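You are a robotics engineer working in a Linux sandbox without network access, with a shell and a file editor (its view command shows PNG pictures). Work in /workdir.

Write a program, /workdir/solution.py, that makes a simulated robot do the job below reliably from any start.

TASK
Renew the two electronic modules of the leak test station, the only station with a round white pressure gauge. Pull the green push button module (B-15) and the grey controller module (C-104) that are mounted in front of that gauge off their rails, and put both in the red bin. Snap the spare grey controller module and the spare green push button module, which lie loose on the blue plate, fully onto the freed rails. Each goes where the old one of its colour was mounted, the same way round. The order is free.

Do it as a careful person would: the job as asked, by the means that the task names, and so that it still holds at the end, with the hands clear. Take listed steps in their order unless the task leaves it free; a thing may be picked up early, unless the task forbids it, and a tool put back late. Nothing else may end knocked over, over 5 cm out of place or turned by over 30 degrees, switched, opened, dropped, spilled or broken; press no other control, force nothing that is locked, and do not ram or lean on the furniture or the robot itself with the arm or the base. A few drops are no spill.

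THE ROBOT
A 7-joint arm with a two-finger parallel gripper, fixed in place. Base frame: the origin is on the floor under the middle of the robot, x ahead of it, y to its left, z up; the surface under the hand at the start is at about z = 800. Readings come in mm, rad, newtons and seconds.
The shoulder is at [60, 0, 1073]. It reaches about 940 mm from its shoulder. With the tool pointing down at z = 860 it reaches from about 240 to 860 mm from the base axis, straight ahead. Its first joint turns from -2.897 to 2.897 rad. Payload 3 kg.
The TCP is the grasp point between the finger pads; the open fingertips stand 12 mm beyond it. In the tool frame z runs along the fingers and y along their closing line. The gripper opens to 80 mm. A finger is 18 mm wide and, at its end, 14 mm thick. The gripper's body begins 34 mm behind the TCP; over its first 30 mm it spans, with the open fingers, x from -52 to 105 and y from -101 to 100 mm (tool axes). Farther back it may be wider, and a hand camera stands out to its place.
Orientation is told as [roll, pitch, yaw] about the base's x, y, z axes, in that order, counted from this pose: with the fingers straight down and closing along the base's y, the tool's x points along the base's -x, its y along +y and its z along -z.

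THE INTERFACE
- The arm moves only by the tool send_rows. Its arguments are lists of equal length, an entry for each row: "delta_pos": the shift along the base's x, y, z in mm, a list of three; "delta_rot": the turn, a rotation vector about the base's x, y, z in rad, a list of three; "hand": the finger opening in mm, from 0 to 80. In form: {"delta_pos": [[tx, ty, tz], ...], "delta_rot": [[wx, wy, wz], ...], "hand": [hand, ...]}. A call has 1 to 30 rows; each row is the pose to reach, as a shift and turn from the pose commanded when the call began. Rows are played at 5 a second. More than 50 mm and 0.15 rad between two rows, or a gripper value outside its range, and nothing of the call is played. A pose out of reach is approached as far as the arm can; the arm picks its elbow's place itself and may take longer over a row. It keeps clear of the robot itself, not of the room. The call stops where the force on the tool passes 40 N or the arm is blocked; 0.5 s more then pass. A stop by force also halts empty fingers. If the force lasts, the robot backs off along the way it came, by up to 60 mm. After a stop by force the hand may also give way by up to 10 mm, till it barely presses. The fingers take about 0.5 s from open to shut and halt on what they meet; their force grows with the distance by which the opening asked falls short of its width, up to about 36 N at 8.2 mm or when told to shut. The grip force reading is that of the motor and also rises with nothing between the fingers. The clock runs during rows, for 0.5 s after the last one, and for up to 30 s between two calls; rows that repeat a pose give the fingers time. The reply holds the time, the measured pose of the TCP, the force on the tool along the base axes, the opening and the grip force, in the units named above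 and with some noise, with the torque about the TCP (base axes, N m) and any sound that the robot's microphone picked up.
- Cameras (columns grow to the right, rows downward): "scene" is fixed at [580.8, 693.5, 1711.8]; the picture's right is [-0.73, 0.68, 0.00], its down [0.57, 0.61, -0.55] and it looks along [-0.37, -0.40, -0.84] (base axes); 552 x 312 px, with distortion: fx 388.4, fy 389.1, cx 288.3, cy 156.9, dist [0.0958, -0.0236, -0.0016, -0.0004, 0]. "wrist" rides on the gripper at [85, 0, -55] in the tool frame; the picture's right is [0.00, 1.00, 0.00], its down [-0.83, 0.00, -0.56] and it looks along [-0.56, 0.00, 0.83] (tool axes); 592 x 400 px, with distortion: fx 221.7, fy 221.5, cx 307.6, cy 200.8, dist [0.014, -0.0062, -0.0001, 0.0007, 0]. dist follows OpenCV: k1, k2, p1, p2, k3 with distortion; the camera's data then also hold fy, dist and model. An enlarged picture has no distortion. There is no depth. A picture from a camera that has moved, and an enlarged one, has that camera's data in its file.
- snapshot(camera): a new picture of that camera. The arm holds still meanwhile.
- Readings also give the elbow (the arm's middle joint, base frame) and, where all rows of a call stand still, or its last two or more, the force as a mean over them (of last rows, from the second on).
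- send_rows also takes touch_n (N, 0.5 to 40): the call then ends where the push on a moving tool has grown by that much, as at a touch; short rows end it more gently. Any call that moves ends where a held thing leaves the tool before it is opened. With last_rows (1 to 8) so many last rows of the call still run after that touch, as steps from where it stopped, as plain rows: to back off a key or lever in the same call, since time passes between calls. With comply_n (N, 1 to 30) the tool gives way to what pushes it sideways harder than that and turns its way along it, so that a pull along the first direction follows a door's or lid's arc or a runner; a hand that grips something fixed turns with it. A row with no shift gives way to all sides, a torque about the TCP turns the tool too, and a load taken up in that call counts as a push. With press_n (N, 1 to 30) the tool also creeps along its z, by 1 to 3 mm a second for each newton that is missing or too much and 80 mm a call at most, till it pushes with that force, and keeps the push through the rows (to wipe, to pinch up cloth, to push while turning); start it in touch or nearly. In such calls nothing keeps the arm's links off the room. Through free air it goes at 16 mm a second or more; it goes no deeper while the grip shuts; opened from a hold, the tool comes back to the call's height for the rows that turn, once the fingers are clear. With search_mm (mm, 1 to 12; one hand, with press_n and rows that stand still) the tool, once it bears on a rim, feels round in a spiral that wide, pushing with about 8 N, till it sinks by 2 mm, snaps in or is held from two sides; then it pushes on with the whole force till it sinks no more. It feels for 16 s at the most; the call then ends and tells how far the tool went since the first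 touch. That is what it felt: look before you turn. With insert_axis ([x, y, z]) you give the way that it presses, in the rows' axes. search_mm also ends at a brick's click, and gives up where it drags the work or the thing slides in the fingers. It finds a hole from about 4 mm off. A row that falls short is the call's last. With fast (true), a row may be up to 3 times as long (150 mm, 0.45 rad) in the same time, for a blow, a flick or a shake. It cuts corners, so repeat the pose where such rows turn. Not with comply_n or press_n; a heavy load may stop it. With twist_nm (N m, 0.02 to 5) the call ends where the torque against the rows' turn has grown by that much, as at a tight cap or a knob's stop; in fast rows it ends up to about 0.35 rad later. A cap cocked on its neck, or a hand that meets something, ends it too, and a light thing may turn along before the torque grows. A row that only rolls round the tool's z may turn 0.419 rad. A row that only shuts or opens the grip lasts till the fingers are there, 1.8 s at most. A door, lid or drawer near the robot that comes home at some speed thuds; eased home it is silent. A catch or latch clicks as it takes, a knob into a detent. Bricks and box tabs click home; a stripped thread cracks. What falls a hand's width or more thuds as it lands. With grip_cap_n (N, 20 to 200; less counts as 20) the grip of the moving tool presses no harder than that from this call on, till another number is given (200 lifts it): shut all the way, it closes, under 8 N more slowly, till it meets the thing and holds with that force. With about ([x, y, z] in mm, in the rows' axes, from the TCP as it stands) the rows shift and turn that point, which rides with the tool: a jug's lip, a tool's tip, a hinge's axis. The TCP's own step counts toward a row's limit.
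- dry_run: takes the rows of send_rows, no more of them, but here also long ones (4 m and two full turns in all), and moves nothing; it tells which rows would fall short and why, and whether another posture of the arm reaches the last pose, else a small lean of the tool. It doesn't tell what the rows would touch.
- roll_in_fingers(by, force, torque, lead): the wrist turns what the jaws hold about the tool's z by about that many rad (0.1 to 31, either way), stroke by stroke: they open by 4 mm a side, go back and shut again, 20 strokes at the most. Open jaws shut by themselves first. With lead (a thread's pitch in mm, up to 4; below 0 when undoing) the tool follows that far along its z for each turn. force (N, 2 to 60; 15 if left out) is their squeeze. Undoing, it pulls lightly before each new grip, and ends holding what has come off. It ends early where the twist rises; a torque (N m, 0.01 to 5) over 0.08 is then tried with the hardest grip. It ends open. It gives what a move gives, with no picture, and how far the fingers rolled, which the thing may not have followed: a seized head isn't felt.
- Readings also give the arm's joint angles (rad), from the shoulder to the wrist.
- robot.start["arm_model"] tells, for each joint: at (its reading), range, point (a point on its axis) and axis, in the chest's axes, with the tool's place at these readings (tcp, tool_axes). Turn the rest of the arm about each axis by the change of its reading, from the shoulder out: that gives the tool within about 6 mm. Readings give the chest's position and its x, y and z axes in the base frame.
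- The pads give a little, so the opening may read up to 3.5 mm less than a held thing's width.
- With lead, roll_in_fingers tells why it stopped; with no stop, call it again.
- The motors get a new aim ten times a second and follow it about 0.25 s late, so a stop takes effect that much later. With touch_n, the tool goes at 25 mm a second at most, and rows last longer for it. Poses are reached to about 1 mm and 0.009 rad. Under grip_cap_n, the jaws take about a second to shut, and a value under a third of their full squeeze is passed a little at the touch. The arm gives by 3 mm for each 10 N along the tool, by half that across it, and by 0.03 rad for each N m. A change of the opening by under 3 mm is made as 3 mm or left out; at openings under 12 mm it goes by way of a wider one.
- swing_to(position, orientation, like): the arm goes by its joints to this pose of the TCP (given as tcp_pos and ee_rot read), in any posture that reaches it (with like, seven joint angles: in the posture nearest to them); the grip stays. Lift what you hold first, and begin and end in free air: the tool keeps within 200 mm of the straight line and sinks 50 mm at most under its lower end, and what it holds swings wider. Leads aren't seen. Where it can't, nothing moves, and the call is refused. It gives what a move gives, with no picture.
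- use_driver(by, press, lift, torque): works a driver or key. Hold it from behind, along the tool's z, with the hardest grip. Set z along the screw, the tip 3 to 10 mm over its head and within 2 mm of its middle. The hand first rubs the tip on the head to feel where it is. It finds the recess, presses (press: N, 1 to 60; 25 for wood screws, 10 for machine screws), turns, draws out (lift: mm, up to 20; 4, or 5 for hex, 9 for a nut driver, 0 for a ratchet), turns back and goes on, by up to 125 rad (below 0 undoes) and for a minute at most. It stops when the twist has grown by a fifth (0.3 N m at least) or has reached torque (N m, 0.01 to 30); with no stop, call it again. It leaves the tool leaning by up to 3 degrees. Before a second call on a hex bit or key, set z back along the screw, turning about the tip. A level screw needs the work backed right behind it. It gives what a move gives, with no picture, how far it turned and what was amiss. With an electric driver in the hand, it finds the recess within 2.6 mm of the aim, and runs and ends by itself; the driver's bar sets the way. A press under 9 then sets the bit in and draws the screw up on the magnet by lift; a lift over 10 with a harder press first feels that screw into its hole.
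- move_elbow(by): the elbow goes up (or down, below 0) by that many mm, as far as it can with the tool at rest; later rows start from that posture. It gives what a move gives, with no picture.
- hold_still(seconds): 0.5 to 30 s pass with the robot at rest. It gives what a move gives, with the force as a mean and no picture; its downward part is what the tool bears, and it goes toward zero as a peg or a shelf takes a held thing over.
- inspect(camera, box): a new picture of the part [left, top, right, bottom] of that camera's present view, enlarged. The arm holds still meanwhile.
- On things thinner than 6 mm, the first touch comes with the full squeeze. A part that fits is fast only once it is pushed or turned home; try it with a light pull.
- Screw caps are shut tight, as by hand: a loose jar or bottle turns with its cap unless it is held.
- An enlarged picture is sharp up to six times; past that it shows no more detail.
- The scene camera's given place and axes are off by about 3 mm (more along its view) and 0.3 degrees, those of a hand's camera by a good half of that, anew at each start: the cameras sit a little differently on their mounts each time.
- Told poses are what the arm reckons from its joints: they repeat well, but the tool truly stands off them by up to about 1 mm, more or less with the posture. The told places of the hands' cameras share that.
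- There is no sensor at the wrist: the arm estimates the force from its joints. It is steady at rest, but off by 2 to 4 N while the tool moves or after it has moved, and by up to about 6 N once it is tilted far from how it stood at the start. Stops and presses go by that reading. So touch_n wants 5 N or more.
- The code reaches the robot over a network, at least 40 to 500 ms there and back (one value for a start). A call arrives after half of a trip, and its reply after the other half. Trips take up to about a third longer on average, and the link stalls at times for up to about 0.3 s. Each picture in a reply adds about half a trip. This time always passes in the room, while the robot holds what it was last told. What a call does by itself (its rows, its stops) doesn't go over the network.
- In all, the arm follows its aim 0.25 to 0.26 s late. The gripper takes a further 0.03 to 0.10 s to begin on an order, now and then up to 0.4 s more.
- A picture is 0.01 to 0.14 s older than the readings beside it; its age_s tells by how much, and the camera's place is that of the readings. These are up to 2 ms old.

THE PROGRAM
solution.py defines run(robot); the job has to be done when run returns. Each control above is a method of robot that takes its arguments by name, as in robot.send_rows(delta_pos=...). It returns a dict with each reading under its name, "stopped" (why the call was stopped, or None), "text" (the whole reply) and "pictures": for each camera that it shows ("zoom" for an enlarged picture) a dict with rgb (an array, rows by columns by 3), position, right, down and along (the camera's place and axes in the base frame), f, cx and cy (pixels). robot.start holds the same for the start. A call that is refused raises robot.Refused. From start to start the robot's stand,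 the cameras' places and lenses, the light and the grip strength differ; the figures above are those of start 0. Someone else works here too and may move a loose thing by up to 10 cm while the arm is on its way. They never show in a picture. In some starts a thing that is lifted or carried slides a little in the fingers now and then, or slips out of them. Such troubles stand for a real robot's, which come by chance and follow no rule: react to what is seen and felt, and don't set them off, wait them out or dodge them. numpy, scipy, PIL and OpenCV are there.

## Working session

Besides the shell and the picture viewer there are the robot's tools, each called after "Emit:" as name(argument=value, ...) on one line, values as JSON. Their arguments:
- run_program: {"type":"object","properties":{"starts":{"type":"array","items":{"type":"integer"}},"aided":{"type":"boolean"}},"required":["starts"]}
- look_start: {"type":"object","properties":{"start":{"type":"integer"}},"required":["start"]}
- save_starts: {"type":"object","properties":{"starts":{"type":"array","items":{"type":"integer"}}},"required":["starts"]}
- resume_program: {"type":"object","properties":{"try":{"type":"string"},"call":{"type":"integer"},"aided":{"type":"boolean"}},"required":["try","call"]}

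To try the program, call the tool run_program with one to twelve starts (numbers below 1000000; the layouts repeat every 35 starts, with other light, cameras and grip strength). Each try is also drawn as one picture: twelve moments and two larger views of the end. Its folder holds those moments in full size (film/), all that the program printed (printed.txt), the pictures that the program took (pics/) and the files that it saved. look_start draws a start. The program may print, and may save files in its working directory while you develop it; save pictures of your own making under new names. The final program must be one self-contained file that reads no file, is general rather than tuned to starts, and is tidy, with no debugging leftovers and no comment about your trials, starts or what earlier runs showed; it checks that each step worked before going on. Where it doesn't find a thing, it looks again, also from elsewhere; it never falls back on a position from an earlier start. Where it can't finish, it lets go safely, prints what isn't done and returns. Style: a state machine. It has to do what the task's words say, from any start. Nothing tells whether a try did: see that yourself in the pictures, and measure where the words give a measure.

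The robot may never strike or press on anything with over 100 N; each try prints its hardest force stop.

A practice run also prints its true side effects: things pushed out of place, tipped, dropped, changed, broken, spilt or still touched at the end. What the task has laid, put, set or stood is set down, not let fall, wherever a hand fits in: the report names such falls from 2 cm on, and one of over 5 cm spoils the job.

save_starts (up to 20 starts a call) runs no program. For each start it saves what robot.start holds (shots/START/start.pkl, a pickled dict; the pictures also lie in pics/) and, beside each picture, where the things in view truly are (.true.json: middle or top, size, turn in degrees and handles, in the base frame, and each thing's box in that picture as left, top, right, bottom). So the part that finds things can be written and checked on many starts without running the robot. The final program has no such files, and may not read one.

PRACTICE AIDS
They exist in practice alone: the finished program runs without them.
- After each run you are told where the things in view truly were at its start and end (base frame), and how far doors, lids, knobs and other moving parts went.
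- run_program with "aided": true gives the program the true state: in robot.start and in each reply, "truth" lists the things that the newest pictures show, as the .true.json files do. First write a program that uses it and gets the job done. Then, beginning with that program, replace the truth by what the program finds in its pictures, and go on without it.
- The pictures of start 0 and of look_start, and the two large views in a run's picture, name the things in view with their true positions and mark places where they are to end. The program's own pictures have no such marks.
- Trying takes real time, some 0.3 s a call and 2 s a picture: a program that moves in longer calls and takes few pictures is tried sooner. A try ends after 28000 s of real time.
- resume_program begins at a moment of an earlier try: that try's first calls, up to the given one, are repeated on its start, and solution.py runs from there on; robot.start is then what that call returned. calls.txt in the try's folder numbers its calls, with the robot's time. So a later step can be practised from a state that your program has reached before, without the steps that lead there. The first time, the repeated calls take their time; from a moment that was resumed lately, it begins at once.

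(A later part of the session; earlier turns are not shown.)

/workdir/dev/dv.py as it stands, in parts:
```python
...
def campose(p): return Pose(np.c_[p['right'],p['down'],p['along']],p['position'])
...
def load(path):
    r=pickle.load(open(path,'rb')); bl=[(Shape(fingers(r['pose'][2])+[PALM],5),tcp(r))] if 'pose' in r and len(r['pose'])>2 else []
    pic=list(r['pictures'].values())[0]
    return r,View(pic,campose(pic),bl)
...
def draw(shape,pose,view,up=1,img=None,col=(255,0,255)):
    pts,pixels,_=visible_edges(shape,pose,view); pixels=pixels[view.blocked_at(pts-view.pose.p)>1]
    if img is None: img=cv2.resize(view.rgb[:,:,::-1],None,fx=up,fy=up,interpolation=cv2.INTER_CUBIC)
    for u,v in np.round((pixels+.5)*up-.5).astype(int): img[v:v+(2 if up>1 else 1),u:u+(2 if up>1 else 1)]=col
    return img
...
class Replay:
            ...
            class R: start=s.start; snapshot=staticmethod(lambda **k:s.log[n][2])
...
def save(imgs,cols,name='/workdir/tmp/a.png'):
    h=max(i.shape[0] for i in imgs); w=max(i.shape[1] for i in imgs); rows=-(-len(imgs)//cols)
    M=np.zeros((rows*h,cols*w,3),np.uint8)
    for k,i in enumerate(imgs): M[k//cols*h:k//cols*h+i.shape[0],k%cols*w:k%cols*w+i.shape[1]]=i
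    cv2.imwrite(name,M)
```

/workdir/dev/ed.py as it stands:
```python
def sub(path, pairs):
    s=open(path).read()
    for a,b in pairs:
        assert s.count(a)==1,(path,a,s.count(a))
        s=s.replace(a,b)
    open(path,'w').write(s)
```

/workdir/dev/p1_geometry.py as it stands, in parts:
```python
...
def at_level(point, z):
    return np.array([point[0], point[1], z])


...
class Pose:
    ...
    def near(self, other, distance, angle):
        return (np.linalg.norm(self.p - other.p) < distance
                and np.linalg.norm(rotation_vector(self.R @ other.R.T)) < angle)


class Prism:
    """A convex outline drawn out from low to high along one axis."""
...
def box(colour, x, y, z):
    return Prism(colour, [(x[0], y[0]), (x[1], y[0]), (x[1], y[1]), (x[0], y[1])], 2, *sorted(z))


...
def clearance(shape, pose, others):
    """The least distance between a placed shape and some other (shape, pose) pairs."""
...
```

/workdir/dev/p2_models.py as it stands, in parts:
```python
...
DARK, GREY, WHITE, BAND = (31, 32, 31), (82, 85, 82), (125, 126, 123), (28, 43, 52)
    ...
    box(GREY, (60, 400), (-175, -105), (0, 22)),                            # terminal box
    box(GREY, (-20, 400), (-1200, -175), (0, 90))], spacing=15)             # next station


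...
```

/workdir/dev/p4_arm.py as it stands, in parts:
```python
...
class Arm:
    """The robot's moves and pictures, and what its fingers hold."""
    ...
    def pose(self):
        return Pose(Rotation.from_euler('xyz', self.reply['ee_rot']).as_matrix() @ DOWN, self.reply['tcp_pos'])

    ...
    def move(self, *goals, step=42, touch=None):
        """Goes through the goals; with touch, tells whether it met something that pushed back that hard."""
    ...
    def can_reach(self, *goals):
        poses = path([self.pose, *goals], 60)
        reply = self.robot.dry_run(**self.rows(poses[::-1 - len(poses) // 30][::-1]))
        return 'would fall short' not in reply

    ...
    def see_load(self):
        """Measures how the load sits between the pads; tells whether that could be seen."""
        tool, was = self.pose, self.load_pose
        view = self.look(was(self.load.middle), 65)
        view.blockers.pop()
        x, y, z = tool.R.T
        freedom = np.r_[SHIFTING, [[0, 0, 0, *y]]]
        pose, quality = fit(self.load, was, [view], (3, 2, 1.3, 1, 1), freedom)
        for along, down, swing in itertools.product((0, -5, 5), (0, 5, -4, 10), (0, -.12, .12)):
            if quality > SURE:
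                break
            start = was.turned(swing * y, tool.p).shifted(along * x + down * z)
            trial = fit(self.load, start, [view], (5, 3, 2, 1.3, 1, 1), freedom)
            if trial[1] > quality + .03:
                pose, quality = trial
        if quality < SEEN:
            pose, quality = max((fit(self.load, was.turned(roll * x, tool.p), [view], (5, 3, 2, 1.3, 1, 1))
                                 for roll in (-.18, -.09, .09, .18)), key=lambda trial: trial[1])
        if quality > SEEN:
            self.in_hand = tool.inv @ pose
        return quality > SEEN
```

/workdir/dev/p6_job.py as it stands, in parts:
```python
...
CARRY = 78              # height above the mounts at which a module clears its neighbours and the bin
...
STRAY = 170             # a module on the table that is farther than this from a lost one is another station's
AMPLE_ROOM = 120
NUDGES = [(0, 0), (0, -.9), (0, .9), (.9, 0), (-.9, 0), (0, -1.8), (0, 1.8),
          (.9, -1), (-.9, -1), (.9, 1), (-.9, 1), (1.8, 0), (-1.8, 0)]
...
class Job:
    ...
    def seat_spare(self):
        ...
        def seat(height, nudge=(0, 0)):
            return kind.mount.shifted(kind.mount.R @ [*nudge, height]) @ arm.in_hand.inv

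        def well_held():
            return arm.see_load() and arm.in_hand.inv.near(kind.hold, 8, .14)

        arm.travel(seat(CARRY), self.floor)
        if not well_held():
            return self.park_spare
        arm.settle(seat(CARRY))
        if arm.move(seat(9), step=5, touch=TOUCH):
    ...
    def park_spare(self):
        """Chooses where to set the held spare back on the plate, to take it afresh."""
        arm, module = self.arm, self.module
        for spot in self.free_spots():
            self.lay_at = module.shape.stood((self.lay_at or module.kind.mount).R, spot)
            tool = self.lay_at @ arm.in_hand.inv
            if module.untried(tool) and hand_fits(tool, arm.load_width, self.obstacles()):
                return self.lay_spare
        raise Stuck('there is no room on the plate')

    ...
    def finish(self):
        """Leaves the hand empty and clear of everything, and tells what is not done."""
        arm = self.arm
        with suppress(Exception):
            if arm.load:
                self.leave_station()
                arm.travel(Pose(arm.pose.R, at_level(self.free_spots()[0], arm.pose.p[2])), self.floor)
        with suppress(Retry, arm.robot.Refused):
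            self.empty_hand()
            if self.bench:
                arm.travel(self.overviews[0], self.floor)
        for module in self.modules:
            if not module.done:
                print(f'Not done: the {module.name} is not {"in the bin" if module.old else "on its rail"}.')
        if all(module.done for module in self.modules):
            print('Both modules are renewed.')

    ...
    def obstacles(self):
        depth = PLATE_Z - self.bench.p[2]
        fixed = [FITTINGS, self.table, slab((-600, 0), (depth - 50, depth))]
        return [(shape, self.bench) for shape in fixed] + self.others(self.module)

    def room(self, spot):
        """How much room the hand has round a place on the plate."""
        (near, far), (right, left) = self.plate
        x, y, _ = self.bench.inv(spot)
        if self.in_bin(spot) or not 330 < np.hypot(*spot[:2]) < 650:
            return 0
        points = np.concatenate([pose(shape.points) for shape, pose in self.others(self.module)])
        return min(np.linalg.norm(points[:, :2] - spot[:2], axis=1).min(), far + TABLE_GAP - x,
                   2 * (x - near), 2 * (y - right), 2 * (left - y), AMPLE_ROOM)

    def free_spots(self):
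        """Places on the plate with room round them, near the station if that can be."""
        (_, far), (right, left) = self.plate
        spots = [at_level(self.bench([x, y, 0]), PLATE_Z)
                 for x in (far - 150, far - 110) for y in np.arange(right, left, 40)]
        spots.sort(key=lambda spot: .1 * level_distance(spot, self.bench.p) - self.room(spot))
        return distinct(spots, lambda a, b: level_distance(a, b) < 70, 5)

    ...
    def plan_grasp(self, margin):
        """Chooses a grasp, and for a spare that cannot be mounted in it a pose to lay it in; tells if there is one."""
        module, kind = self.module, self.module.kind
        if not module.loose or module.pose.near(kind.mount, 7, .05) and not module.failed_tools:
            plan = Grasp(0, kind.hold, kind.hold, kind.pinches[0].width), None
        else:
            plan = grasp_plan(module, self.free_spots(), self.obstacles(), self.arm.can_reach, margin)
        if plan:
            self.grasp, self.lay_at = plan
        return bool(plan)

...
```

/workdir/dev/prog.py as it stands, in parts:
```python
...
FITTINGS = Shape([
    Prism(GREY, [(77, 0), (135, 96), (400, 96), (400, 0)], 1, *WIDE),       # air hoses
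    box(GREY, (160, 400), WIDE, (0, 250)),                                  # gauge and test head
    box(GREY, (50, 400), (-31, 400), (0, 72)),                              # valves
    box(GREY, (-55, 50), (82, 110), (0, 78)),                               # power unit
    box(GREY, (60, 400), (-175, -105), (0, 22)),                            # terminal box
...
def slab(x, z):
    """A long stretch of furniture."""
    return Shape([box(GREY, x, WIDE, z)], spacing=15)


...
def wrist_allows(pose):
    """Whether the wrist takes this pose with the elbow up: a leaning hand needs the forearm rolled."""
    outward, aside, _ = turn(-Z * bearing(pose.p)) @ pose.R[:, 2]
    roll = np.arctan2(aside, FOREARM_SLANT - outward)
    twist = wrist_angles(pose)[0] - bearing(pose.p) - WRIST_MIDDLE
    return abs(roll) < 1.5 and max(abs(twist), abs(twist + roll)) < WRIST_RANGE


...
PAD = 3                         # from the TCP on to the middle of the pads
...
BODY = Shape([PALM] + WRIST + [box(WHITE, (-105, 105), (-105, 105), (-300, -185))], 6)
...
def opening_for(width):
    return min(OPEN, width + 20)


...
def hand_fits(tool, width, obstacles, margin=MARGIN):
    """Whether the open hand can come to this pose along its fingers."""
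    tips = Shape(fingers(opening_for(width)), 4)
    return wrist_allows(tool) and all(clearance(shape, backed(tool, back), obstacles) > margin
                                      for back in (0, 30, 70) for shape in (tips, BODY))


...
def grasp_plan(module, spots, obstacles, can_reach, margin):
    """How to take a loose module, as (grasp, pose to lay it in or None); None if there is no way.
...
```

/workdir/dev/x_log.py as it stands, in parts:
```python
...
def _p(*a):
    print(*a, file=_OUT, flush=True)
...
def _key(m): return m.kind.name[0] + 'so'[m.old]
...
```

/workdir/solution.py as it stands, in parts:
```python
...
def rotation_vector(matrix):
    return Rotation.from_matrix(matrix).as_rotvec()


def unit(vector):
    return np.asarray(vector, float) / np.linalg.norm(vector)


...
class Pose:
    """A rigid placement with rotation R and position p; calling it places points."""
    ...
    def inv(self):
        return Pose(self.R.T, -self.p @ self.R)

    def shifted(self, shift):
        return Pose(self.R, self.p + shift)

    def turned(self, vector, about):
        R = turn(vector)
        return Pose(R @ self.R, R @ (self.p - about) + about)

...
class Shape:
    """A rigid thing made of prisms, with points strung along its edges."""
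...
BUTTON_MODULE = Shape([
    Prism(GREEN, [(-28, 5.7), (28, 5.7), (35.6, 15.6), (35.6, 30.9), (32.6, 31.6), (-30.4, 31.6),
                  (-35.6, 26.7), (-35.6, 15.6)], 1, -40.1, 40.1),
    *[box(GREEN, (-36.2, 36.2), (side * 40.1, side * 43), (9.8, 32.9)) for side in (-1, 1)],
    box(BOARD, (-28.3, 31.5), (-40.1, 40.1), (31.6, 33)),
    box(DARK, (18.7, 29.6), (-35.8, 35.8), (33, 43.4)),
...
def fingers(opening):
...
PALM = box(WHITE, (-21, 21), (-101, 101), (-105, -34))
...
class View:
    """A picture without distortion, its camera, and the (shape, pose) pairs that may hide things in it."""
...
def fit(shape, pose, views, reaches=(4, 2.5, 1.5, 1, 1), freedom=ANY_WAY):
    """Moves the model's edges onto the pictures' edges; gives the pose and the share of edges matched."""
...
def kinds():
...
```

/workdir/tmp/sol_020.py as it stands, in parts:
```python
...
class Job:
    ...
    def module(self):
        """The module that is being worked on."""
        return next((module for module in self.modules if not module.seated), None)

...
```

```bash
cd /workdir/dev; cat > t40.py <<'E'
from dv import *
from PIL import Image
def view(n):
    f='/workdir/runs/041_start157/pics/%s_zoom'%n
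    j=json.load(open(f+'.json')); j['rgb']=np.array(Image.open(f+'.png').convert('RGB'))
    cam=campose(j)
    local=Pose(np.c_[[0,1,0],unit([-.83,0,-.56]),unit([-.56,0,.83])],[85,0,-55])
    tool=cam@local.inv
    return View(j,cam,[(Shape(fingers(70.6)+[PALM],50),tool)]),tool
k=kinds()[0]
imgs=[]
for n in ('072','076'):
    v,tool=view(n)
    was=tool@k.hold.inv
    x,y,z=tool.R.T
    best=max((fit(BUTTON_MODULE,was.turned(s*y,tool.p).shifted(a*x+d*z),[v],(5,3,2,1.3,1,1)) for a in (-4,0,4) for d in (-4,0,4) for s in (-.1,0,.1)),key=lambda t:t[1])
    h=(tool.inv@best[0]).inv
    print(n,best[1],h.p.round(1),rotation_vector(h.R@k.hold.R.T).round(3), tool.p.round(1))
    imgs.append(draw(BUTTON_MODULE,best[0],v))
save(imgs,2)
E
python3 t40.py; cp ../final_039.py ../solution.py; cat build.py; cat x_log.py x_drop.py x_all.py
```

```text
072 0.8076992475567512 [-2.2 -9.7 26.6] [0.003 0.008 0.008] [225.4 410.1 827.6]
076 0.724346885317462 [ -2.2 -11.1  31.3] [0.159 0.014 0.007] [348.5 629.7 981.5]
import glob,sys,os
os.chdir('/workdir/dev')
src=''.join(open(f).read() for f in sorted(glob.glob('p[0-9]_*.py'))).rstrip()+'\n'
open('prog.py','w').write(src)
if len(sys.argv)>1:
    tail='' if sys.argv[1]=='final' else ''.join(open(f).read() for f in sys.argv[1:])
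    open('/workdir/solution.py','w').write(src+tail)


# ======== development logging (not part of the final program)
import pickle as _pk, time as _tm
np.set_printoptions(linewidth=200, suppress=True, precision=1)
_LOG = []; _JOB = []; _SAVED = {}; RESUME = None
_OUT = open('trace.txt', 'w')
def _p(*a):
    print(*a, file=_OUT, flush=True)
class _Rec:
    def __init__(s, robot):
        s._r = robot; s.start = robot.start; s.Refused = robot.Refused; s.t = 0; s.n = 0; _LOG.append(('start', {}, dict(robot.start)))
    def __getattr__(s, name):
        def call(**kw):
            s.n += 1
            r = getattr(s._r, name)(**kw); _LOG.append((name, kw, dict(r)))
            if name == 'send_rows':
                s.t = r['time_s']; h = [l for l in r['text'].split('\n') if l.startswith('heard')]
                if r['stopped'] or h or kw.get('touch_n') in (12, 21, 27, 6):
                    _p('    #%d' % s.n, s.t, np.array(r['tcp_pos']), 'F', np.array(r['wrist_force']), 'w', r['gripper_width'], {k: v for k, v in kw.items() if k not in ('delta_pos', 'delta_rot', 'hand')}, (r['stopped'] or '')[:50].replace('the force on the tool changed', 'touch'), h, _JOB[0].module.kind.mount.inv((Pose(Rotation.from_euler('xyz', r['ee_rot']).as_matrix() @ DOWN, r['tcp_pos']) @ _JOB[0].arm.in_hand).p) if _STATES[-1] == 'seat_spare' else '')
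            if name == 'swing_to': _p('    #%d swing' % s.n, r['joint angles'], r['time_s'], r['stopped'])
            if name == 'move_elbow': _p('    #%d elbow' % s.n, _LOG[-2][2].get('joint angles', [0] * 3)[2], r['joint angles'][2])
            return r
        return call
def _ps(P):
    return None if P is None else '%s%s' % (P.p, np.degrees(rotation_vector(P.R)))
def _pw(j, P, shape=None):
    """In the frame of start 2: middle, up axis in the thing's axes, heading."""
    if P is None: return None
    Q = Pose(p=(681, 154, 876)) @ j.bench.inv @ P
    return '%s up%s x%s' % (Q(shape.middle) if shape else Q.p, np.round(10 * Q.R[2]).astype(int), np.round(10 * Q.R[:, 0]).astype(int))
def _enc(P): return None if P is None else (P.R, P.p)
def _dec(t): return None if t is None else Pose(*t)
def _dump(j):
    a = j.arm
    return dict(mods=[(_enc(m.pose), m.loose, m.done, [_enc(t) for t in m.failed_tools], _enc(m.kind.mount)) for m in j.modules], cur=j.module and j.modules.index(j.module), bench=_enc(j.bench), plate=j.plate, bin=_enc(j.bin), cam=_enc(a.camera.pose), opening=a.opening, load=bool(a.load), in_hand=_enc(a.in_hand), lw=a.load_width, lay=_enc(j.lay_at),
                grasp=j.grasp and (j.grasp.cost, _enc(j.grasp.tool), _enc(j.grasp.square), j.grasp.width), todo=dict(a.robot.__dict__.get('todo', {})))
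def _restore(j, d):
    a = j.arm
    for m, (p, m.loose, m.done, f, mo) in zip(j.modules, d['mods']): m.pose, m.failed_tools, m.kind.mount = _dec(p), [_dec(t) for t in f], _dec(mo)
    j.module = None if d['cur'] is None else j.modules[d['cur']]; j.bench, j.plate, j.bin, j.lay_at = _dec(d['bench']), d['plate'], _dec(d['bin']), _dec(d['lay'])
    a.camera.pose, a.calibrated, a.opening, a.in_hand, a.load_width = _dec(d['cam']), True, d['opening'], _dec(d['in_hand']), d['lw']
    a.load = j.module.shape if d['load'] else None
    if d['grasp']: g = d['grasp']; j.grasp = Grasp(g[0], _dec(g[1]), _dec(g[2]), g[3])
def _wrap(cls, name, show):
    f = getattr(cls, name)
    def g(self, *a, **k):
        rb = self.arm.robot if cls is Job else self.robot
        t = _tm.process_time()
        if show is None:
            _p('#%d' % rb.n, rb.t, name, self.module and _key(self.module)); _STATES.append(name); _SAVED[rb.n, name] = _dump(self)
        try: r = f(self, *a, **k)
        except (Dropped, Retry, Stuck) as e:
            if show is None: _p('  !!', repr(e))
            raise
        except Exception:
            import traceback; _p(traceback.format_exc()); raise
        if show: _p('  #%d' % rb.n, name, show(self, a, r), '%.0fs' % (_tm.process_time() - t))
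        return r
    g.__name__ = name
    setattr(cls, name, g)
def _key(m): return m.kind.name[0] + 'so'[m.old]
_STATES = ['']
for _n in 'find_station find_loose_things choose_task approach grip back_off lift bin_old check_bin lay_spare seat_spare park_spare check_seat find_lost finish'.split(): _wrap(Job, _n, None)
_wrap(Job, 'find_gauge', lambda s, a, r: '%s cam %s' % (r, s.arm.camera.pose.p))
_wrap(Job, 'confirm', lambda s, a, r: '%s q%.2f' % (_pw(s, r[0], a[0]) if s.bench else _ps(r[0]), r[1]) + (' seat %s' % s.module.kind.mount.inv(r[0].p) if _STATES[-1] == 'check_seat' else ''))
_wrap(Job, 'examine', lambda s, a, r: '%s -> %s' % (s.bench.inv(a[1]) + [681, 154, 876], _pw(s, r, a[0])))
_wrap(Job, 'plan_grasp', lambda s, a, r: '%s %s' % (_key(s.module), r and ('mounting' if s.grasp.square is s.module.kind.hold else 'w%.0f c%.2f tool %s' % (s.grasp.width, s.grasp.cost, _pw(s, s.grasping(0)))) + (' lay %s' % _pw(s, s.lay_at, s.module.shape) if s.lay_at else '')))
_wrap(Job, 'choose_release', lambda s, a, r: _ps(s.bin.inv @ Pose(r.R @ DOWN, r.p)))
_wrap(Job, 'push_home', lambda s, a, r: '%s %s' % (r, s.module.kind.mount.inv(s.arm.load_pose.p)))
_wrap(Arm, 'see_load', lambda s, a, r: '%s %s' % (r, _ps(Pose(s.in_hand.inv.R @ ACROSS.T, s.in_hand.inv.p))))
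def run(robot):
    rec = _Rec(robot)
    try:
        if RESUME:
            folder, n, name = RESUME
            d = _pk.load(open('/workdir/runs/%s/states.pkl' % folder, 'rb'))[n, name]
            rec.n = n; _LOG[:] = _pk.load(open('/workdir/runs/%s/log.pkl' % folder, 'rb'))[:n + 1]
            rec.start = dict(_LOG[0][2]); job = Job(rec); _restore(job, d); rec.todo = d['todo']
            job.arm.reply = next(r for _, _, r in _LOG[::-1] if 'tcp_pos' in r)
            job.find_station = getattr(job, name)
        else:
            job = Job(rec)
        _JOB.append(job); job.run()
    finally:
        _pk.dump(_LOG, open('log.pkl', 'wb')); _pk.dump(_SAVED, open('states.pkl', 'wb'))

# ---- development only: lets the module slip out somewhere along a carry
DROP_IN = {'lift', 'bin_old', 'seat_spare'}
_orig_getattr = _Rec.__getattr__
def _dropping(s, name):
    call = _orig_getattr(s, name)
    if name != 'send_rows':
        return call
    def send(**kw):
        job = _JOB[0]; arm = job.arm
        if 'rng' not in s.__dict__:
            s.rng = np.random.default_rng(int(np.sum(s.start['pictures']['wrist']['rgb'])) + SEED); s.__dict__.setdefault('todo', {})
        if arm.load and _STATES[-1] in DROP_IN and 'touch_n' not in kw:
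            key = _key(job.module)
            left = s.todo.setdefault(key, s.rng.uniform(*(SPAN or (20, 520 if job.module.old else 400))) if key in WHICH else np.inf)
            d = np.r_[[np.zeros(3)], kw['delta_pos']]
            way = np.cumsum(np.linalg.norm(np.diff(d, axis=0), axis=1))
            s.todo[key] -= way[-1]
            if left < way[-1]:
                s.todo[key] = np.inf
                k = min(int(np.searchsorted(way, left)), len(way) - 1)
                rows = {n: kw[n][:k + 1] + [kw[n][k]] * 3 for n in ('delta_pos', 'delta_rot')}
                r = dict(call(**rows, hand=kw['hand'][:k] + [80.] * 3 + kw['hand'][:1]))
                r['stopped'] = 'the held thing left the tool'
                _p('  DROP', key, job.bench.inv(r['tcp_pos']) + [681, 154, 876])
                return r
        return call(**kw)
    return send
_Rec.__getattr__ = _dropping
SEED = 3; WHICH = ('po', 'ps'); SPAN = (150, 300)
```

View /workdir/tmp/a.png

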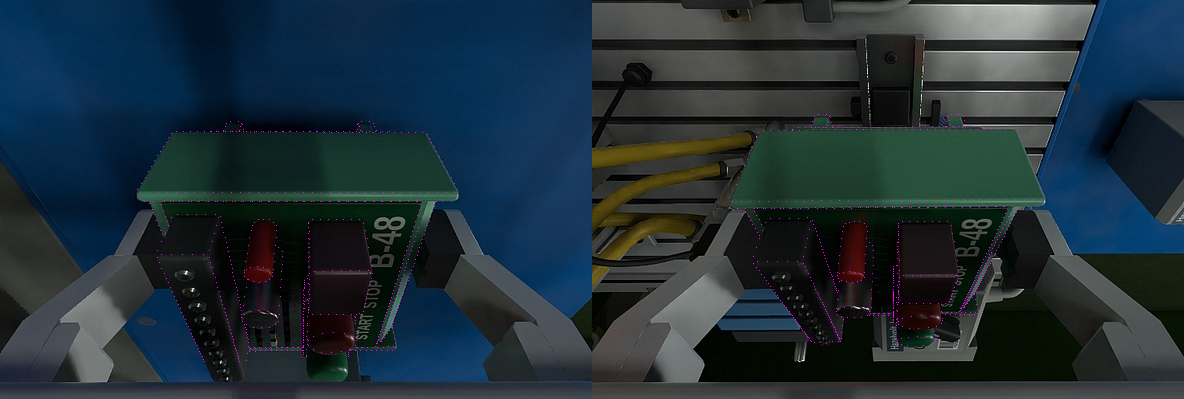

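```bash
cd /workdir; python3 - <<'E'
import re
for run in '039_start141 039_start142 039_start149 039_start145 041_start152 041_start161 041_start153 041_start155'.split():
    L=[l.split() for l in open('runs/%s/calls.txt'%run) if l[0].isdigit()]
    s=[]
    for a,b in zip(L,L[1:]):
        s.append('%s:%s%.1f'%(b[0],b[3][0] if b[3]!='send_rows' else '',float(b[1])-float(a[1])))
    print(run,' '.join(s[108:138] if '155' not in run else s[14:50]))
E
cd dev; python3 t30.py | grep SLIP
```

```text
039_start141 110:6.7 111:2.3 112:1.7 113:2.8 114:2.0 115:m1.0 116:i0.1 117:i1.1 118:d0.5 119:3.9 120:m1.0 121:i0.1 122:3.2 123:i0.2 124:1.3 125:1.0 126:1.1 127:3.2 128:1.1 129:1.6 130:i0.2 131:2.6 132:2.3 133:1.4 134:1.7 135:1.7 136:3.6 137:i0.2 138:2.0 139:i0.2
039_start142 110:i1.3 111:d1.0 112:3.9 113:i0.2 114:3.2 115:i0.2 116:1.4 117:1.1 118:1.1 119:3.2 120:1.2 121:1.7 122:i0.2 123:2.7 124:1.5 125:1.6 126:1.7 127:1.7 128:3.7 129:i0.2 130:2.0 131:i0.2 132:27.4 133:i0.2 134:3.6 135:i0.2 136:d16.6 137:2.1 138:i0.2 139:3.2
039_start149 110:3.4 111:i0.3 112:1.8 113:1.3 114:1.4 115:3.5 116:1.2 117:1.9 118:i0.3 119:3.0 120:1.6 121:1.7 122:1.8 123:2.2 124:3.9 125:i0.3 126:2.3 127:m1.4 128:i0.4 129:28.5 130:m1.2 131:i0.3 132:4.0 133:i0.3 134:d15.7 135:2.3 136:i0.4 137:3.3 138:i0.4 139:1.6
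039_start145 110:i0.1 111:1.2 112:1.0 113:0.9 114:3.2 115:1.0 116:1.6 117:i0.1 118:2.5 119:1.9 120:1.4 121:1.5 122:1.6 123:3.6 124:i0.1 125:2.0 126:i0.1 127:24.9 128:i0.1 129:3.5 130:i0.1 131:31.8 132:i0.1 133:18.6 134:i0.1 135:32.4 136:i0.1 137:3.4 138:m1.2 139:i0.1
041_start152 110:d0.7 111:3.9 112:i0.2 113:3.1 114:i0.2 115:1.4 116:1.1 117:1.3 118:3.2 119:1.1 120:1.7 121:i0.3 122:3.0 123:1.4 124:1.5 125:1.6 126:1.7 127:3.7 128:i0.2 129:2.0 130:i0.2 131:29.9 132:i0.2 133:3.5 134:i0.3 135:d16.9 136:2.1 137:i0.2 138:3.1 139:i0.2
041_start161 110:i0.3 111:i1.2 112:d0.8 113:4.0 114:i0.3 115:3.2 116:i0.4 117:1.4 118:1.2 119:1.2 120:3.4 121:1.1 122:1.8 123:i0.3 124:2.8 125:3.0 126:i0.3 127:2.4 128:1.5 129:1.5 130:2.3 131:1.8 132:3.8 133:i0.2 134:2.1 135:i0.2 136:27.8 137:i0.2 138:3.8 139:i0.3
041_start153 110:i0.3 111:3.2 112:i0.2 113:1.5 114:1.2 115:1.1 116:3.3 117:1.2 118:1.7 119:i0.3 120:2.7 121:3.1 122:i0.3 123:1.3 124:1.2 125:1.1 126:3.7 127:i0.3 128:1.3 129:1.1 130:1.2 131:3.4 132:5.7 133:1.2 134:1.1 135:i0.2 136:3.3 137:2.1 138:3.0 139:1.1
041_start155 16:i16.3 17:i0.5 18:i10.5 19:4.0 20:i0.2 21:3.4 22:i0.1 23:1.6 24:1.0 25:1.1 26:3.3 27:1.1 28:1.7 29:i0.2 30:2.8 31:1.4 32:1.5 33:1.7 34:1.9 35:3.7 36:i0.3 37:i0.5 38:i0.8 39:2.3 40:i0.3 41:31.9 42:i0.2 43:3.7 44:i0.2 45:d26.8 46:1.5 47:i0.1 48:3.2 49:i0.2 50:1.5 51:1.1
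017_start10 36N . SLIP(w71 155mm 1.4s rows0.8s z+148) . . .
023_start5 22N SLIP(w71 98mm 5.2s rows2.6s z+78) f . f . f . SLIP(w64 155mm 1.7s rows0.8s z+150) f .
032_start20 24N f SLIP(w71 492mm 22.1s rows13.0s z+-35) f . f . f .
034_start29 35N f . . f SLIP(w71 195mm 4.5s rows2.8s z+153) . f . f . SLIP(w64 154mm 4.2s rows2.6s z+139) SLIP(w64 378mm 6.3s rows4.0s z+158) SLIP(w70 393mm 9.2s rows4.6s z+108) SLIP(w70 199mm 8.5s rows6.0s z+187)
035_start27 29N f SLIP(w44 472mm 16.9s rows10.8s z+86) . f . f . f SLIP(w64 749mm 11.2s rows6.6s z+153) .
035_start29 35N f . f . f . f SLIP(w70 108mm 6.2s rows2.6s z+88) . .
036_start34 37N f SLIP(w72 153mm 4.6s rows3.0s z+134) . f . .
037_start34 37N f SLIP(w72 153mm 4.6s rows3.0s z+134) . f . . . . .
```

```bash
cd /workdir/dev; cat ed.py; cat > t41.py <<'E'
from dv import *
K=kinds()
bench=Pose(p=(681,154,876))
mounts=[Pose(p=(692,108,876)),Pose(p=(669.5,200,876))]
for i,k in enumerate(K):
    obs=[(FITTINGS,bench),(slab((-99,400),(-76,-2)),bench),(K[1-i].shape,mounts[1-i])]
    print(k.name)
    for dz in (0,3,5,8,11):
        row=[]
        for a in (-.35,-.28,-.21,-.14,-.07,0,.07,.14,.21,.28,.35):
            h=k.hold.shifted(Z*dz); h=h.turned(a*X,h(PAD*Z))
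            t=mounts[i]@h
            w=k.pinches[0].width
            row.append('%5.1f%s'%(min(clearance(s,t,obs) for s in (Shape(fingers(opening_for(w)),4),BODY)),' ' if wrist_allows(t) else '!'))
        print(dz,' '.join(row))
E
python3 t41.py
```

```text
def sub(path, pairs):
    s=open(path).read()
    for a,b in pairs:
        assert s.count(a)==1,(path,a,s.count(a))
        s=s.replace(a,b)
    open(path,'w').write(s)
push button module
0 -13.6  -10.0   -6.3   -2.8    0.7    2.1    1.4   -0.1   -3.8   -6.9   -9.4 
3 -12.6   -9.1   -5.7   -2.4    0.8    3.7    3.0   -0.1   -3.8   -6.9   -9.4 
5 -11.0   -8.6   -5.3   -2.1    1.0    4.0    4.0   -0.1   -3.8   -6.9   -9.4 
8  -8.4   -7.4   -4.7   -1.7    1.2    4.0    5.5   -0.1   -3.8   -6.9   -9.4 
11  -7.4   -5.4   -3.4   -1.3    1.4    4.0    6.5    1.9   -3.8   -6.9   -9.4 
controller module
0   2.5    3.5    3.6    3.6    3.6    3.6    3.6    3.6    3.6    3.5    2.5 
3   3.6    3.6    4.3    5.1    5.8    5.9    5.8    5.1    4.3    3.6    3.6 
5   4.6    5.5    5.9    5.9    5.9    5.9    5.9    5.9    5.9    5.5    4.6 
8   5.9    5.9    6.2    7.0    7.1    7.1    7.1    7.0    6.2    5.9    5.9 
11   7.1    7.1    7.1    7.1    7.1    7.1    7.1    7.1    7.1    7.1    7.1 
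```

```bash
cd /workdir/dev; python3 - <<'E'
from ed import sub
sub('p2_models.py',[("""    box(GREY, (-20, 400), (-1200, -175), (0, 90))], spacing=15)             # next station
""","""    Prism(GREY, [(-175, 0), (-200, 90), (-1200, 90), (-1200, 0)], 0, -20, 400)], spacing=15)    # next station
""")])
sub('p6_job.py',[
("""AMPLE_ROOM = 120
""","""PARKING_ROOM, TURNING_ROOM = 75, 120    # room that is enough to stand a module down, and to lay it over
"""),
("""        def well_held():
            return arm.see_load() and arm.in_hand.inv.near(kind.hold, 8, .14)
""","""        def well_held():
            \"\"\"Whether the spare sits as it was gripped, or the hand can make up for how it has slid.\"\"\"
            return arm.see_load() and (
                arm.in_hand.inv.near(kind.hold, 6, .08)
                or arm.in_hand.inv.near(kind.hold, 12, .3) and hand_fits(seat(0), arm.load_width, self.obstacles(), 0)
                and arm.can_reach(seat(CARRY), seat(0)))
"""),
("""        for spot in self.free_spots():
            self.lay_at""","""        for spot in self.free_spots(PARKING_ROOM) + self.free_spots(TURNING_ROOM):
            self.lay_at"""),
("""at_level(self.free_spots()[0], arm.pose.p[2])""","""at_level(self.free_spots(PARKING_ROOM)[0], arm.pose.p[2])"""),
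("""                   2 * (x - near), 2 * (y - right), 2 * (left - y), AMPLE_ROOM)

    def free_spots(self):
        \"\"\"Places on the plate with room round them, near the station if that can be.\"\"\"""",
"""                   2 * (x - near), 2 * (y - right), 2 * (left - y))

    def free_spots(self, enough):
        \"\"\"Places on the plate with enough room round them, near the station if that can be.\"\"\""""),
("""self.bench.p) - self.room(spot))""","""self.bench.p) - min(self.room(spot), enough))"""),
("""grasp_plan(module, self.free_spots(), self""","""grasp_plan(module, self.free_spots(TURNING_ROOM), self"""),
])
sub('p4_arm.py',[("(0, 5, -4, 10), (0, -.12, .12))","(0, 5, -4, 10), (0, -.12, .12, -.24, .24))")])
E
python3 t41.py; grep -n "free_spots\|AMPLE" *.py | grep -v "^prog\|^p6"; cat > x_slide.py <<'E'

# ---- development only: the spare is gripped as if it had slid in the fingers
_grip = Arm.grip
_SLID = set()
def _slid(self, shape, pose, width):
    job = _JOB[0]; key = _key(job.module)
    if job.module.old or job.grasp.square is not job.module.kind.hold or key in _SLID:
        return _grip(self, shape, pose, width)
    _SLID.add(key)
    rng = np.random.default_rng(int(np.sum(self.robot.start['pictures']['wrist']['rgb'])) + len(_SLID))
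    angle = rng.uniform(.13, .27) * (rng.choice([1, 1, -1]) if key == 'ps' else rng.choice([1, -1])); dz = rng.uniform(3, 7)
    tool = self.pose; off = tool.shifted(Z * dz); off = off.turned(angle * pose.R[:, 0], off(PAD * Z))
    _p('  SLIDE', key, angle, dz)
    self.move(off, step=3)
    ok = _grip(self, shape, pose, width)
    self.move(off.shifted(Z * 25), Pose(tool.R, off.p + Z * 25), step=5)
    self.in_hand = tool.inv @ pose
    return ok
Arm.grip = _slid
E
python3 build.py x_log.py x_slide.py; cat brief.py
```

```text
push button module
0 -13.6  -10.0   -6.3   -2.8    0.7    2.1    1.4    0.6   -0.3   -1.2   -2.2 
3 -12.6   -9.1   -5.7   -2.4    0.8    3.7    3.0    2.2    1.3    0.3   -0.7 
5 -11.0   -8.6   -5.3   -2.1    1.0    4.0    4.0    3.2    2.3    1.4    0.3 
8  -8.4   -7.4   -4.7   -1.7    1.2    4.0    5.5    4.8    3.9    2.9    1.9 
11  -7.4   -5.4   -3.4   -1.3    1.4    4.0    6.5    6.3    5.4    4.5    3.4 
controller module
0   2.5    3.5    3.6    3.6    3.6    3.6    3.6    3.6    3.6    3.5    2.5 
3   3.6    3.6    4.3    5.1    5.8    5.9    5.8    5.1    4.3    3.6    3.6 
5   4.6    5.5    5.9    5.9    5.9    5.9    5.9    5.9    5.9    5.5    4.6 
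8   5.9    5.9    6.2    7.0    7.1    7.1    7.1    7.0    6.2    5.9    5.9 
11   7.1    7.1    7.1    7.1    7.1    7.1    7.1    7.1    7.1    7.1    7.1 
t22.py:12:    print(m.name[:9],m.middle.round(0),R[2].round(0),R[:,0].round(1),np.round(j.free_spots())[:,:2].astype(int).tolist())
t23.py:6:  for spot in j.free_spots():
t26.py:4:sp=j.free_spots()
import sys,glob,re
for d in sorted(glob.glob('/workdir/runs/%s*'%sys.argv[1])):
    print('==',d[14:]); out=[]
    for l in open(d+'/trace.txt'):
        l=re.sub(r' +',' ',l.strip())
        if 'confirm' in l:
            q=float(l.split(' q')[1][:4])
            if q>.52 or not out: continue
        if any(k in l for k in ('DROP','MOVE','examine','plan_push','!!','Error','passed','back_off','park','confirm','choose_release')) or ('plan_grasp' in l and 'mounting' not in l) or ('stopped' in l and "'touch_n': 7" in l and last not in ('bin_old','lay_spare')) or "'touch_n': 14" in l or 'see_load False' in l:
            if 'Dropped' in l and out and 'DROP' in out[-1]: continue
            if out or 'DROP' in l or 'MOVE' in l or '!!' in l or 'back_off' in l: out.append(l[:170].replace('stopped in row','row').replace("{'touch_n': 7} ",'').replace('[ ','['))
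        m=re.match(r'#\d+ [\d.]+ ([a-z_]+) \w+$',l)
        if m: last=m.group(1)
    print('\n'.join(out[:int(sys.argv[2]) if len(sys.argv)>2 else 40]))
```

Emit:
run_program(starts=[14,15,16,13], aided=true)

```text
start 14: the program ran to its end; ended at 298 s after 150 calls; force stops 0; side effects: none; picture: runs/042_start14/film.png
truly, at the start (base frame, mm): leak test button rail middle [695.0, 108.0, 878.0], turned -90.0 degrees; push button module middle [692.0, 108.0, 901.0], turned -90.0 degrees; reject bin middle [425.0, -180.0, 862.0], turned 180.0 degrees; leak test controller rail middle [673.0, 200.0, 878.0], turned -90.0 degrees; controller module middle [667.0, 200.0, 917.0], turned -90.0 degrees; spare stop button middle [441.0, 40.0, 843.0], slid to -0.0 (shut 0.0, open 3.0); spare start button middle [441.0, 63.0, 843.0], slid to -0.0 (shut 0.0, open 3.0); spare run switch middle [446.0, 165.0, 887.0], turned to 0.0 degrees (shut 0.0, open 70.0); gauging data plug middle [668.0, -58.0, 917.0], turned -90.0 degrees; push button module middle [450.0, 40.0, 825.0], turned -90.0 degrees; gauging data cable middle [596.0, -45.0, 855.0]; gauging run switch middle [706.0, -121.0, 963.0], turned to 70.0 degrees (shut 0.0, open 70.0); leak test stop button middle [683.0, 108.0, 920.0], slid to -0.0 (shut 0.0, open 3.0); leak test run switch middle [666.0, 185.0, 963.0], turned to 70.0 degrees (shut 0.0, open 70.0); controller module middle [707.0, -106.0, 917.0], turned -90.0 degrees; controller module middle [447.0, 180.0, 841.0], turned -90.0 degrees
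truly, at the end (base frame, mm): push button module middle [403.0, -130.0, 829.0], turned -179.0 degrees; reject bin middle [425.0, -180.0, 862.0], turned 180.0 degrees; leak test controller rail middle [673.0, 200.0, 878.0], turned -90.0 degrees; controller module middle [412.0, -234.0, 845.0], turned 180.0 degrees; spare run switch middle [667.0, 186.0, 963.0], turned to 0.0 degrees (shut 0.0, open 70.0); leak test stop button middle [403.0, -122.0, 848.0], slid to -0.0 (shut 0.0, open 3.0); leak test start button middle [426.0, -121.0, 848.0], slid to -0.0 (shut 0.0, open 3.0); spare stop button middle [683.0, 108.0, 919.0], slid to -0.0 (shut 0.0, open 3.0); gauging data plug middle [668.0, -58.0, 917.0], turned -90.0 degrees; spare start button middle [683.0, 131.0, 919.0], slid to -0.0 (shut 0.0, open 3.0); gauging data cable middle [596.0, -45.0, 855.0]; leak test run switch middle [397.0, -233.0, 891.0], turned to 70.0 degrees (shut 0.0, open 70.0); leak test data plug middle [628.0, 248.0, 917.0], turned -90.0 degrees
truly, parts that move: spare stop button slides from 0 (shut) to 3 (open) mm: -0 at the start, -0 to -0 on the way, -0 at the end; spare start button slides from 0 (shut) to 3 (open) mm: -0 at the start, -0 to -0 on the way, -0 at the end; spare run switch turns from 0 (shut) to 70 (open) degrees: 0 at the start, 0 to 0 on the way, 0 at the end; gauging run switch turns from 0 (shut) to 70 (open) degrees: 70 at the start, 70 to 70 on the way, 70 at the end; leak test stop button slides from 0 (shut) to 3 (open) mm: -0 at the start, -0 to -0 on the way, -0 at the end; leak test run switch turns from 0 (shut) to 70 (open) degrees: 70 at the start, 70 to 70 on the way, 70 at the end; leak test start button slides from 0 (shut) to 3 (open) mm: -0 at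 the start, -0 to -0 on the way, -0 at the end; test ram slides from 0 (shut) to 36 (open) mm: -0 at the start, -0 to -0 on the way, -0 at the end
Both modules are renewed.

start 15: the program ran to its end; ended at 344 s after 179 calls; force stops 0; side effects: none; picture: runs/042_start15/film.png
truly, at the start (base frame, mm): leak test button rail middle [380.0, 603.0, 878.0], turned -45.0 degrees; push button module middle [377.0, 601.0, 901.0], turned -45.0 degrees; reject bin middle [392.0, 209.0, 862.0], turned -135.0 degrees; leak test controller rail middle [299.0, 653.0, 878.0], turned -45.0 degrees; controller module middle [295.0, 649.0, 917.0], turned -45.0 degrees; gauging run switch middle [549.0, 449.0, 963.0], turned to 70.0 degrees (shut 0.0, open 70.0); gauging stop button middle [601.0, 397.0, 920.0], slid to -0.0 (shut 0.0, open 3.0); gauging data plug middle [478.0, 467.0, 917.0], turned -45.0 degrees; gauging start button middle [585.0, 414.0, 920.0], slid to -0.0 (shut 0.0, open 3.0)
truly, at the end (base frame, mm): push button module middle [341.0, 229.0, 829.0], turned -134.0 degrees; reject bin middle [392.0, 209.0, 862.0], turned -135.0 degrees; leak test controller rail middle [299.0, 653.0, 878.0], turned -45.0 degrees; controller module middle [424.0, 192.0, 845.0], turned 45.0 degrees; spare run switch middle [305.0, 637.0, 963.0], turned to 0.0 degrees (shut 0.0, open 70.0); leak test stop button middle [335.0, 234.0, 848.0], slid to -0.0 (shut 0.0, open 3.0); leak test start button middle [351.0, 251.0, 848.0], slid to -0.0 (shut 0.0, open 3.0); spare stop button middle [371.0, 595.0, 919.0], slid to -0.0 (shut 0.0, open 3.0); leak test run switch middle [435.0, 202.0, 891.0], turned to 70.0 degrees (shut 0.0, open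 70.0); gauging data plug middle [478.0, 467.0, 917.0], turned -45.0 degrees; spare start button middle [355.0, 611.0, 919.0], slid to -0.0 (shut 0.0, open 3.0); gauging data cable middle [418.0, 425.0, 855.0]; leak test data plug middle [233.0, 655.0, 917.0], turned -45.0 degrees
truly, parts that move: gauging run switch turns from 0 (shut) to 70 (open) degrees: 70 at the start, 70 to 70 on the way, 70 at the end; gauging stop button slides from 0 (shut) to 3 (open) mm: -0 at the start, -0 to -0 on the way, -0 at the end; gauging start button slides from 0 (shut) to 3 (open) mm: -0 at the start, -0 to -0 on the way, -0 at the end; leak test run switch turns from 0 (shut) to 70 (open) degrees: 70 at the start, 70 to 70 on the way, 70 at the end; leak test start button slides from 0 (shut) to 3 (open) mm: -0 at the start, -0 to -0 on the way, -0 at the end; leak test stop button slides from 0 (shut) to 3 (open) mm: -0 at the start, -0 to -0 on the way, -0 at the end; pressure knob turns from 0 (shut) to 270 (open) degrees: 225 at the start, 225 to 225 on the way, 225 at the end; spare run switch turns from 0 (shut) to 70 (open) degrees: 0 at the start, 0 to 0 on the way, 0 at the end
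Both modules are renewed.

start 16: the program ran to its end; ended at 742 s after 290 calls; force stops 0; side effects: none; picture: runs/042_start16/film.png
truly, at the start (base frame, mm): leak test button rail middle [344.0, 568.0, 878.0], turned -45.0 degrees; push button module middle [342.0, 565.0, 901.0], turned -45.0 degrees; reject bin middle [357.0, 173.0, 862.0], turned -135.0 degrees; leak test controller rail middle [263.0, 618.0, 878.0], turned -45.0 degrees; controller module middle [259.0, 614.0, 917.0], turned -45.0 degrees; leak test run switch middle [269.0, 602.0, 963.0], turned to 70.0 degrees (shut 0.0, open 70.0); gauging run switch middle [514.0, 414.0, 963.0], turned to 70.0 degrees (shut 0.0, open 70.0); gauging data plug middle [443.0, 432.0, 917.0], turned -45.0 degrees; leak test stop button middle [336.0, 559.0, 920.0], slid to -0.0 (shut 0.0, open 3.0); leak test start button middle [319.0, 576.0, 920.0], slid to -0.0 (shut 0.0, open 3.0); spare run switch middle [128.0, 432.0, 887.0], turned to 0.0 degrees (shut 0.0, open 70.0); controller module middle [504.0, 426.0, 917.0], turned -45.0 degrees; gauging data cable middle [383.0, 389.0, 855.0]; spare stop button middle [213.0, 340.0, 843.0], slid to -0.0 (shut 0.0, open 3.0); spare start button middle [196.0, 356.0, 843.0], slid to -0.0 (shut 0.0, open 3.0); leak test data plug middle [198.0, 620.0, 917.0], turned -45.0 degrees
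truly, at the end (base frame, mm): leak test button rail middle [344.0, 568.0, 878.0], turned -45.0 degrees; push button module middle [305.0, 195.0, 829.0], turned -134.0 degrees; reject bin middle [357.0, 173.0, 862.0], turned -135.0 degrees; leak test controller rail middle [263.0, 618.0, 878.0], turned -45.0 degrees; controller module middle [374.0, 154.0, 845.0], turned -134.0 degrees; spare run switch middle [269.0, 603.0, 963.0], turned to 0.0 degrees (shut 0.0, open 70.0); leak test stop button middle [299.0, 200.0, 848.0], slid to -0.0 (shut 0.0, open 3.0); leak test start button middle [314.0, 217.0, 848.0], slid to -0.0 (shut 0.0, open 3.0); leak test run switch middle [363.0, 144.0, 891.0], turned to 70.0 degrees (shut 0.0, open 70.0); spare stop button middle [334.0, 560.0, 920.0], slid to -0.0 (shut 0.0, open 3.0); spare start button middle [318.0, 576.0, 920.0], slid to -0.0 (shut 0.0, open 3.0); gauging data plug middle [443.0, 432.0, 917.0], turned -45.0 degrees; leak test data plug middle [198.0, 620.0, 917.0], turned -45.0 degrees; gauging data cable middle [383.0, 389.0, 855.0]
truly, parts that move: leak test run switch turns from 0 (shut) to 70 (open) degrees: 70 at the start, 70 to 70 on the way, 70 at the end; gauging run switch turns from 0 (shut) to 70 (open) degrees: 70 at the start, 70 to 70 on the way, 70 at the end; leak test stop button slides from 0 (shut) to 3 (open) mm: -0 at the start, -0 to -0 on the way, -0 at the end; leak test start button slides from 0 (shut) to 3 (open) mm: -0 at the start, -0 to -0 on the way, -0 at the end; spare run switch turns from 0 (shut) to 70 (open) degrees: 0 at the start, 0 to 0 on the way, 0 at the end; spare stop button slides from 0 (shut) to 3 (open) mm: -0 at the start, -0 to -0 on the way, -0 at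 the end; spare start button slides from 0 (shut) to 3 (open) mm: -0 at the start, -0 to -0 on the way, -0 at the end; pressure knob turns from 0 (shut) to 270 (open) degrees: 225 at the start, 225 to 225 on the way, 225 at the end
The spare push button module slipped out of the fingers.
The spare push button module slipped out of the fingers.
The spare push button module slipped out of the fingers.
Both modules are renewed.

start 13: the program ran to its end; ended at 400 s after 186 calls; force stops 0; side effects: none; picture: runs/042_start13/film.png
truly, at the start (base frame, mm): leak test button rail middle [344.0, 639.0, 878.0], turned -45.0 degrees; push button module middle [342.0, 636.0, 901.0], turned -45.0 degrees; reject bin middle [357.0, 244.0, 862.0], turned -135.0 degrees; controller module middle [259.0, 684.0, 917.0], turned -45.0 degrees; spare run switch middle [128.0, 503.0, 887.0], turned to 0.0 degrees (shut 0.0, open 70.0)
truly, at the end (base frame, mm): leak test button rail middle [344.0, 639.0, 878.0], turned -45.0 degrees; push button module middle [306.0, 264.0, 829.0], turned -134.0 degrees; reject bin middle [357.0, 244.0, 862.0], turned -135.0 degrees; leak test controller rail middle [263.0, 688.0, 878.0], turned -45.0 degrees; controller module middle [383.0, 232.0, 845.0], turned 45.0 degrees; spare run switch middle [269.0, 674.0, 963.0], turned to 0.0 degrees (shut 0.0, open 70.0); leak test stop button middle [300.0, 269.0, 848.0], slid to -0.0 (shut 0.0, open 3.0); leak test start button middle [316.0, 286.0, 848.0], slid to -0.0 (shut 0.0, open 3.0); leak test run switch middle [394.0, 242.0, 891.0], turned to 70.0 degrees (shut 0.0, open 70.0); spare stop button middle [336.0, 630.0, 919.0], slid to -0.0 (shut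 0.0, open 3.0); gauging data plug middle [443.0, 502.0, 917.0], turned -45.0 degrees; spare start button middle [319.0, 647.0, 919.0], slid to -0.0 (shut 0.0, open 3.0); gauging data cable middle [383.0, 460.0, 855.0]; leak test data plug middle [198.0, 690.0, 917.0], turned -45.0 degrees
truly, parts that move: spare run switch turns from 0 (shut) to 70 (open) degrees: 0 at the start, 0 to 0 on the way, 0 at the end; leak test run switch turns from 0 (shut) to 70 (open) degrees: 70 at the start, 70 to 70 on the way, 70 at the end; leak test stop button slides from 0 (shut) to 3 (open) mm: -0 at the start, -0 to -0 on the way, -0 at the end; leak test start button slides from 0 (shut) to 3 (open) mm: -0 at the start, -0 to -0 on the way, -0 at the end; pressure knob turns from 0 (shut) to 270 (open) degrees: 225 at the start, 225 to 225 on the way, 225 at the end; gauging run switch turns from 0 (shut) to 70 (open) degrees: 70 at the start, 70 to 70 on the way, 70 at the end; test ram slides from 0 (shut) to 36 (open) mm: -0 at the start, -0 to -0 on the way, -0 at the end; spare start button slides from 0 (shut) to 3 (open) mm: -0 at the start, -0 to -0 on the way, -0 at the end
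Both modules are renewed.
```

```bash
cd /workdir; for s in 14 15 13 16; do echo == $s; sed -n '/SLIDE/,$p' runs/042_start$s/trace.txt | grep -E "SLIDE|see_load False|push_home|park|lay_spare|!!|seat \[|plan_grasp.*lay|examine|left the|seat_spare" | sed 's/  */ /g' | cut -c1-150; done
```

```text
== 14
 SLIDE ps 0.15265528423895916 3.0539787400096285
#57 133.8 seat_spare ps
 #73 push_home True [ 0. 0.6 -0.5] 0s
 #77 confirm [692.4 108.4 900. ] up[ 0 0 10] x[10 0 0] q0.88 seat [ 0. 0.1 -0.9] 0s
 SLIDE cs -0.21926895693275647 4.951447938113203
#119 248.8 seat_spare cs
 #142 push_home True [0.3 0.1 0. ] 0s
 #146 confirm [669.7 201.2 918.6] up[ 0 0 10] x[10 0 0] q0.83 seat [ 0.1 -0.2 -0.8] 0s
== 15
 SLIDE ps -0.20465325140751583 5.445467976616992
#60 137.6 seat_spare ps
#62 140.5 park_spare ps
#62 140.5 lay_spare ps
#85 176.8 seat_spare ps
 #99 push_home True [-0.2 0.7 -0.4] 0s
 #103 confirm [692.9 108.7 900. ] up[ 0 0 10] x[10 0 0] q0.87 seat [-0.4 0.2 -0.8] 0s
 SLIDE cs 0.21984613134346348 5.456907219086066
#146 291.3 seat_spare cs
 #171 push_home True [-0.4 -0.3 -0.6] 0s
 #175 confirm [668.8 200.1 918.6] up[ 0 0 10] x[10 0 0] q0.85 seat [ 0.4 -1.3 -0.7] 0s
== 13
 SLIDE ps -0.2557905165890433 5.078000207287541
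#71 168.0 seat_spare ps
#73 171.1 park_spare ps
#73 171.1 lay_spare ps
#97 214.8 seat_spare ps
 #112 push_home True [-0.2 0.6 -0.4] 0s
 #116 confirm [691.9 109.4 900.2] up[ 0 0 10] x[10 0 0] q0.88 seat [ 0.5 0.5 -0.7] 0s
 SLIDE cs -0.16182217451078035 6.2470294732489755
#160 349.0 seat_spare cs
 #178 push_home True [1.2 0.8 0.4] 0s
 #182 confirm [667.8 202.6 918.9] up[ 0 0 10] x[10 0 0] q0.84 seat [ 1.2 0.8 -0.1] 0s
== 16
 SLIDE ps -0.20564523382041336 4.302148577026953
#60 146.6 seat_spare ps
#63 149.4 park_spare ps
#63 149.4 lay_spare ps
#85 187.7 seat_spare ps
 #86 190.4 [316.5 506.8 981.8] F [1.4 2.7 1.5] w 60.1 {} stopped in row 10: the held thing left the tool; t [] [-59.3 -14.9 78. ]
 !! Dropped()
 #98 examine [428.8 113.3 824.3] -> [428.7 112.8 825.6] up[ 0 0 10] x[ 0 -10 0] 26s
 #101 plan_grasp ps w71 c0.92 tool [390.2 114.3 827.5] up[ -2 0 -10] x[-10 0 -2] lay [ 440.4 -436.7 824.3] up[ 0 0 10] x[10 0 0] 4s
#113 298.5 lay_spare ps
#141 354.1 seat_spare ps
 #142 355.6 [554.6 -3.7 968.3] F [ 0.3 0.1 -0.9] w 60.1 {} stopped in row 4: the held thing left the tool; th [] [-253.5 -542.5 63.7]
 !! Dropped()
 #157 examine [ 444.7 -446.8 824.3] -> [ 444.4 -446. 826.1] up[ 0 0 10] x[10 0 0] 24s
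#171 455.2 seat_spare ps
 #172 456.5 [564.1 -6.3 969. ] F [0.2 1.8 0.8] w 60.1 {} stopped in row 4: the held thing left the tool; th [] [-248.6 -552.3 64.5]
 !! Dropped()
 #186 examine [ 435.8 -471.5 824.3] -> [ 435.4 -471.5 825.6] up[ 0 0 10] x[9 5 0] 23s
#199 560.7 seat_spare ps
 #215 push_home True [-0.1 0.9 -0.1] 6s
 #220 confirm [691.1 107.6 900.7] up[ 0 0 10] x[10 0 0] q0.82 seat [-0.6 1.4 -0.4] 0s
 SLIDE cs 0.1761296323958507 5.09013722017038
#264 697.6 seat_spare cs
 #281 push_home True [ 0.3 1. -0.2] 0s
 #286 confirm [666.7 198.7 918.8] up[ 0 0 10] x[10 0 0] q0.79 seat [-1.4 -0.5 -0.7] 0s
```

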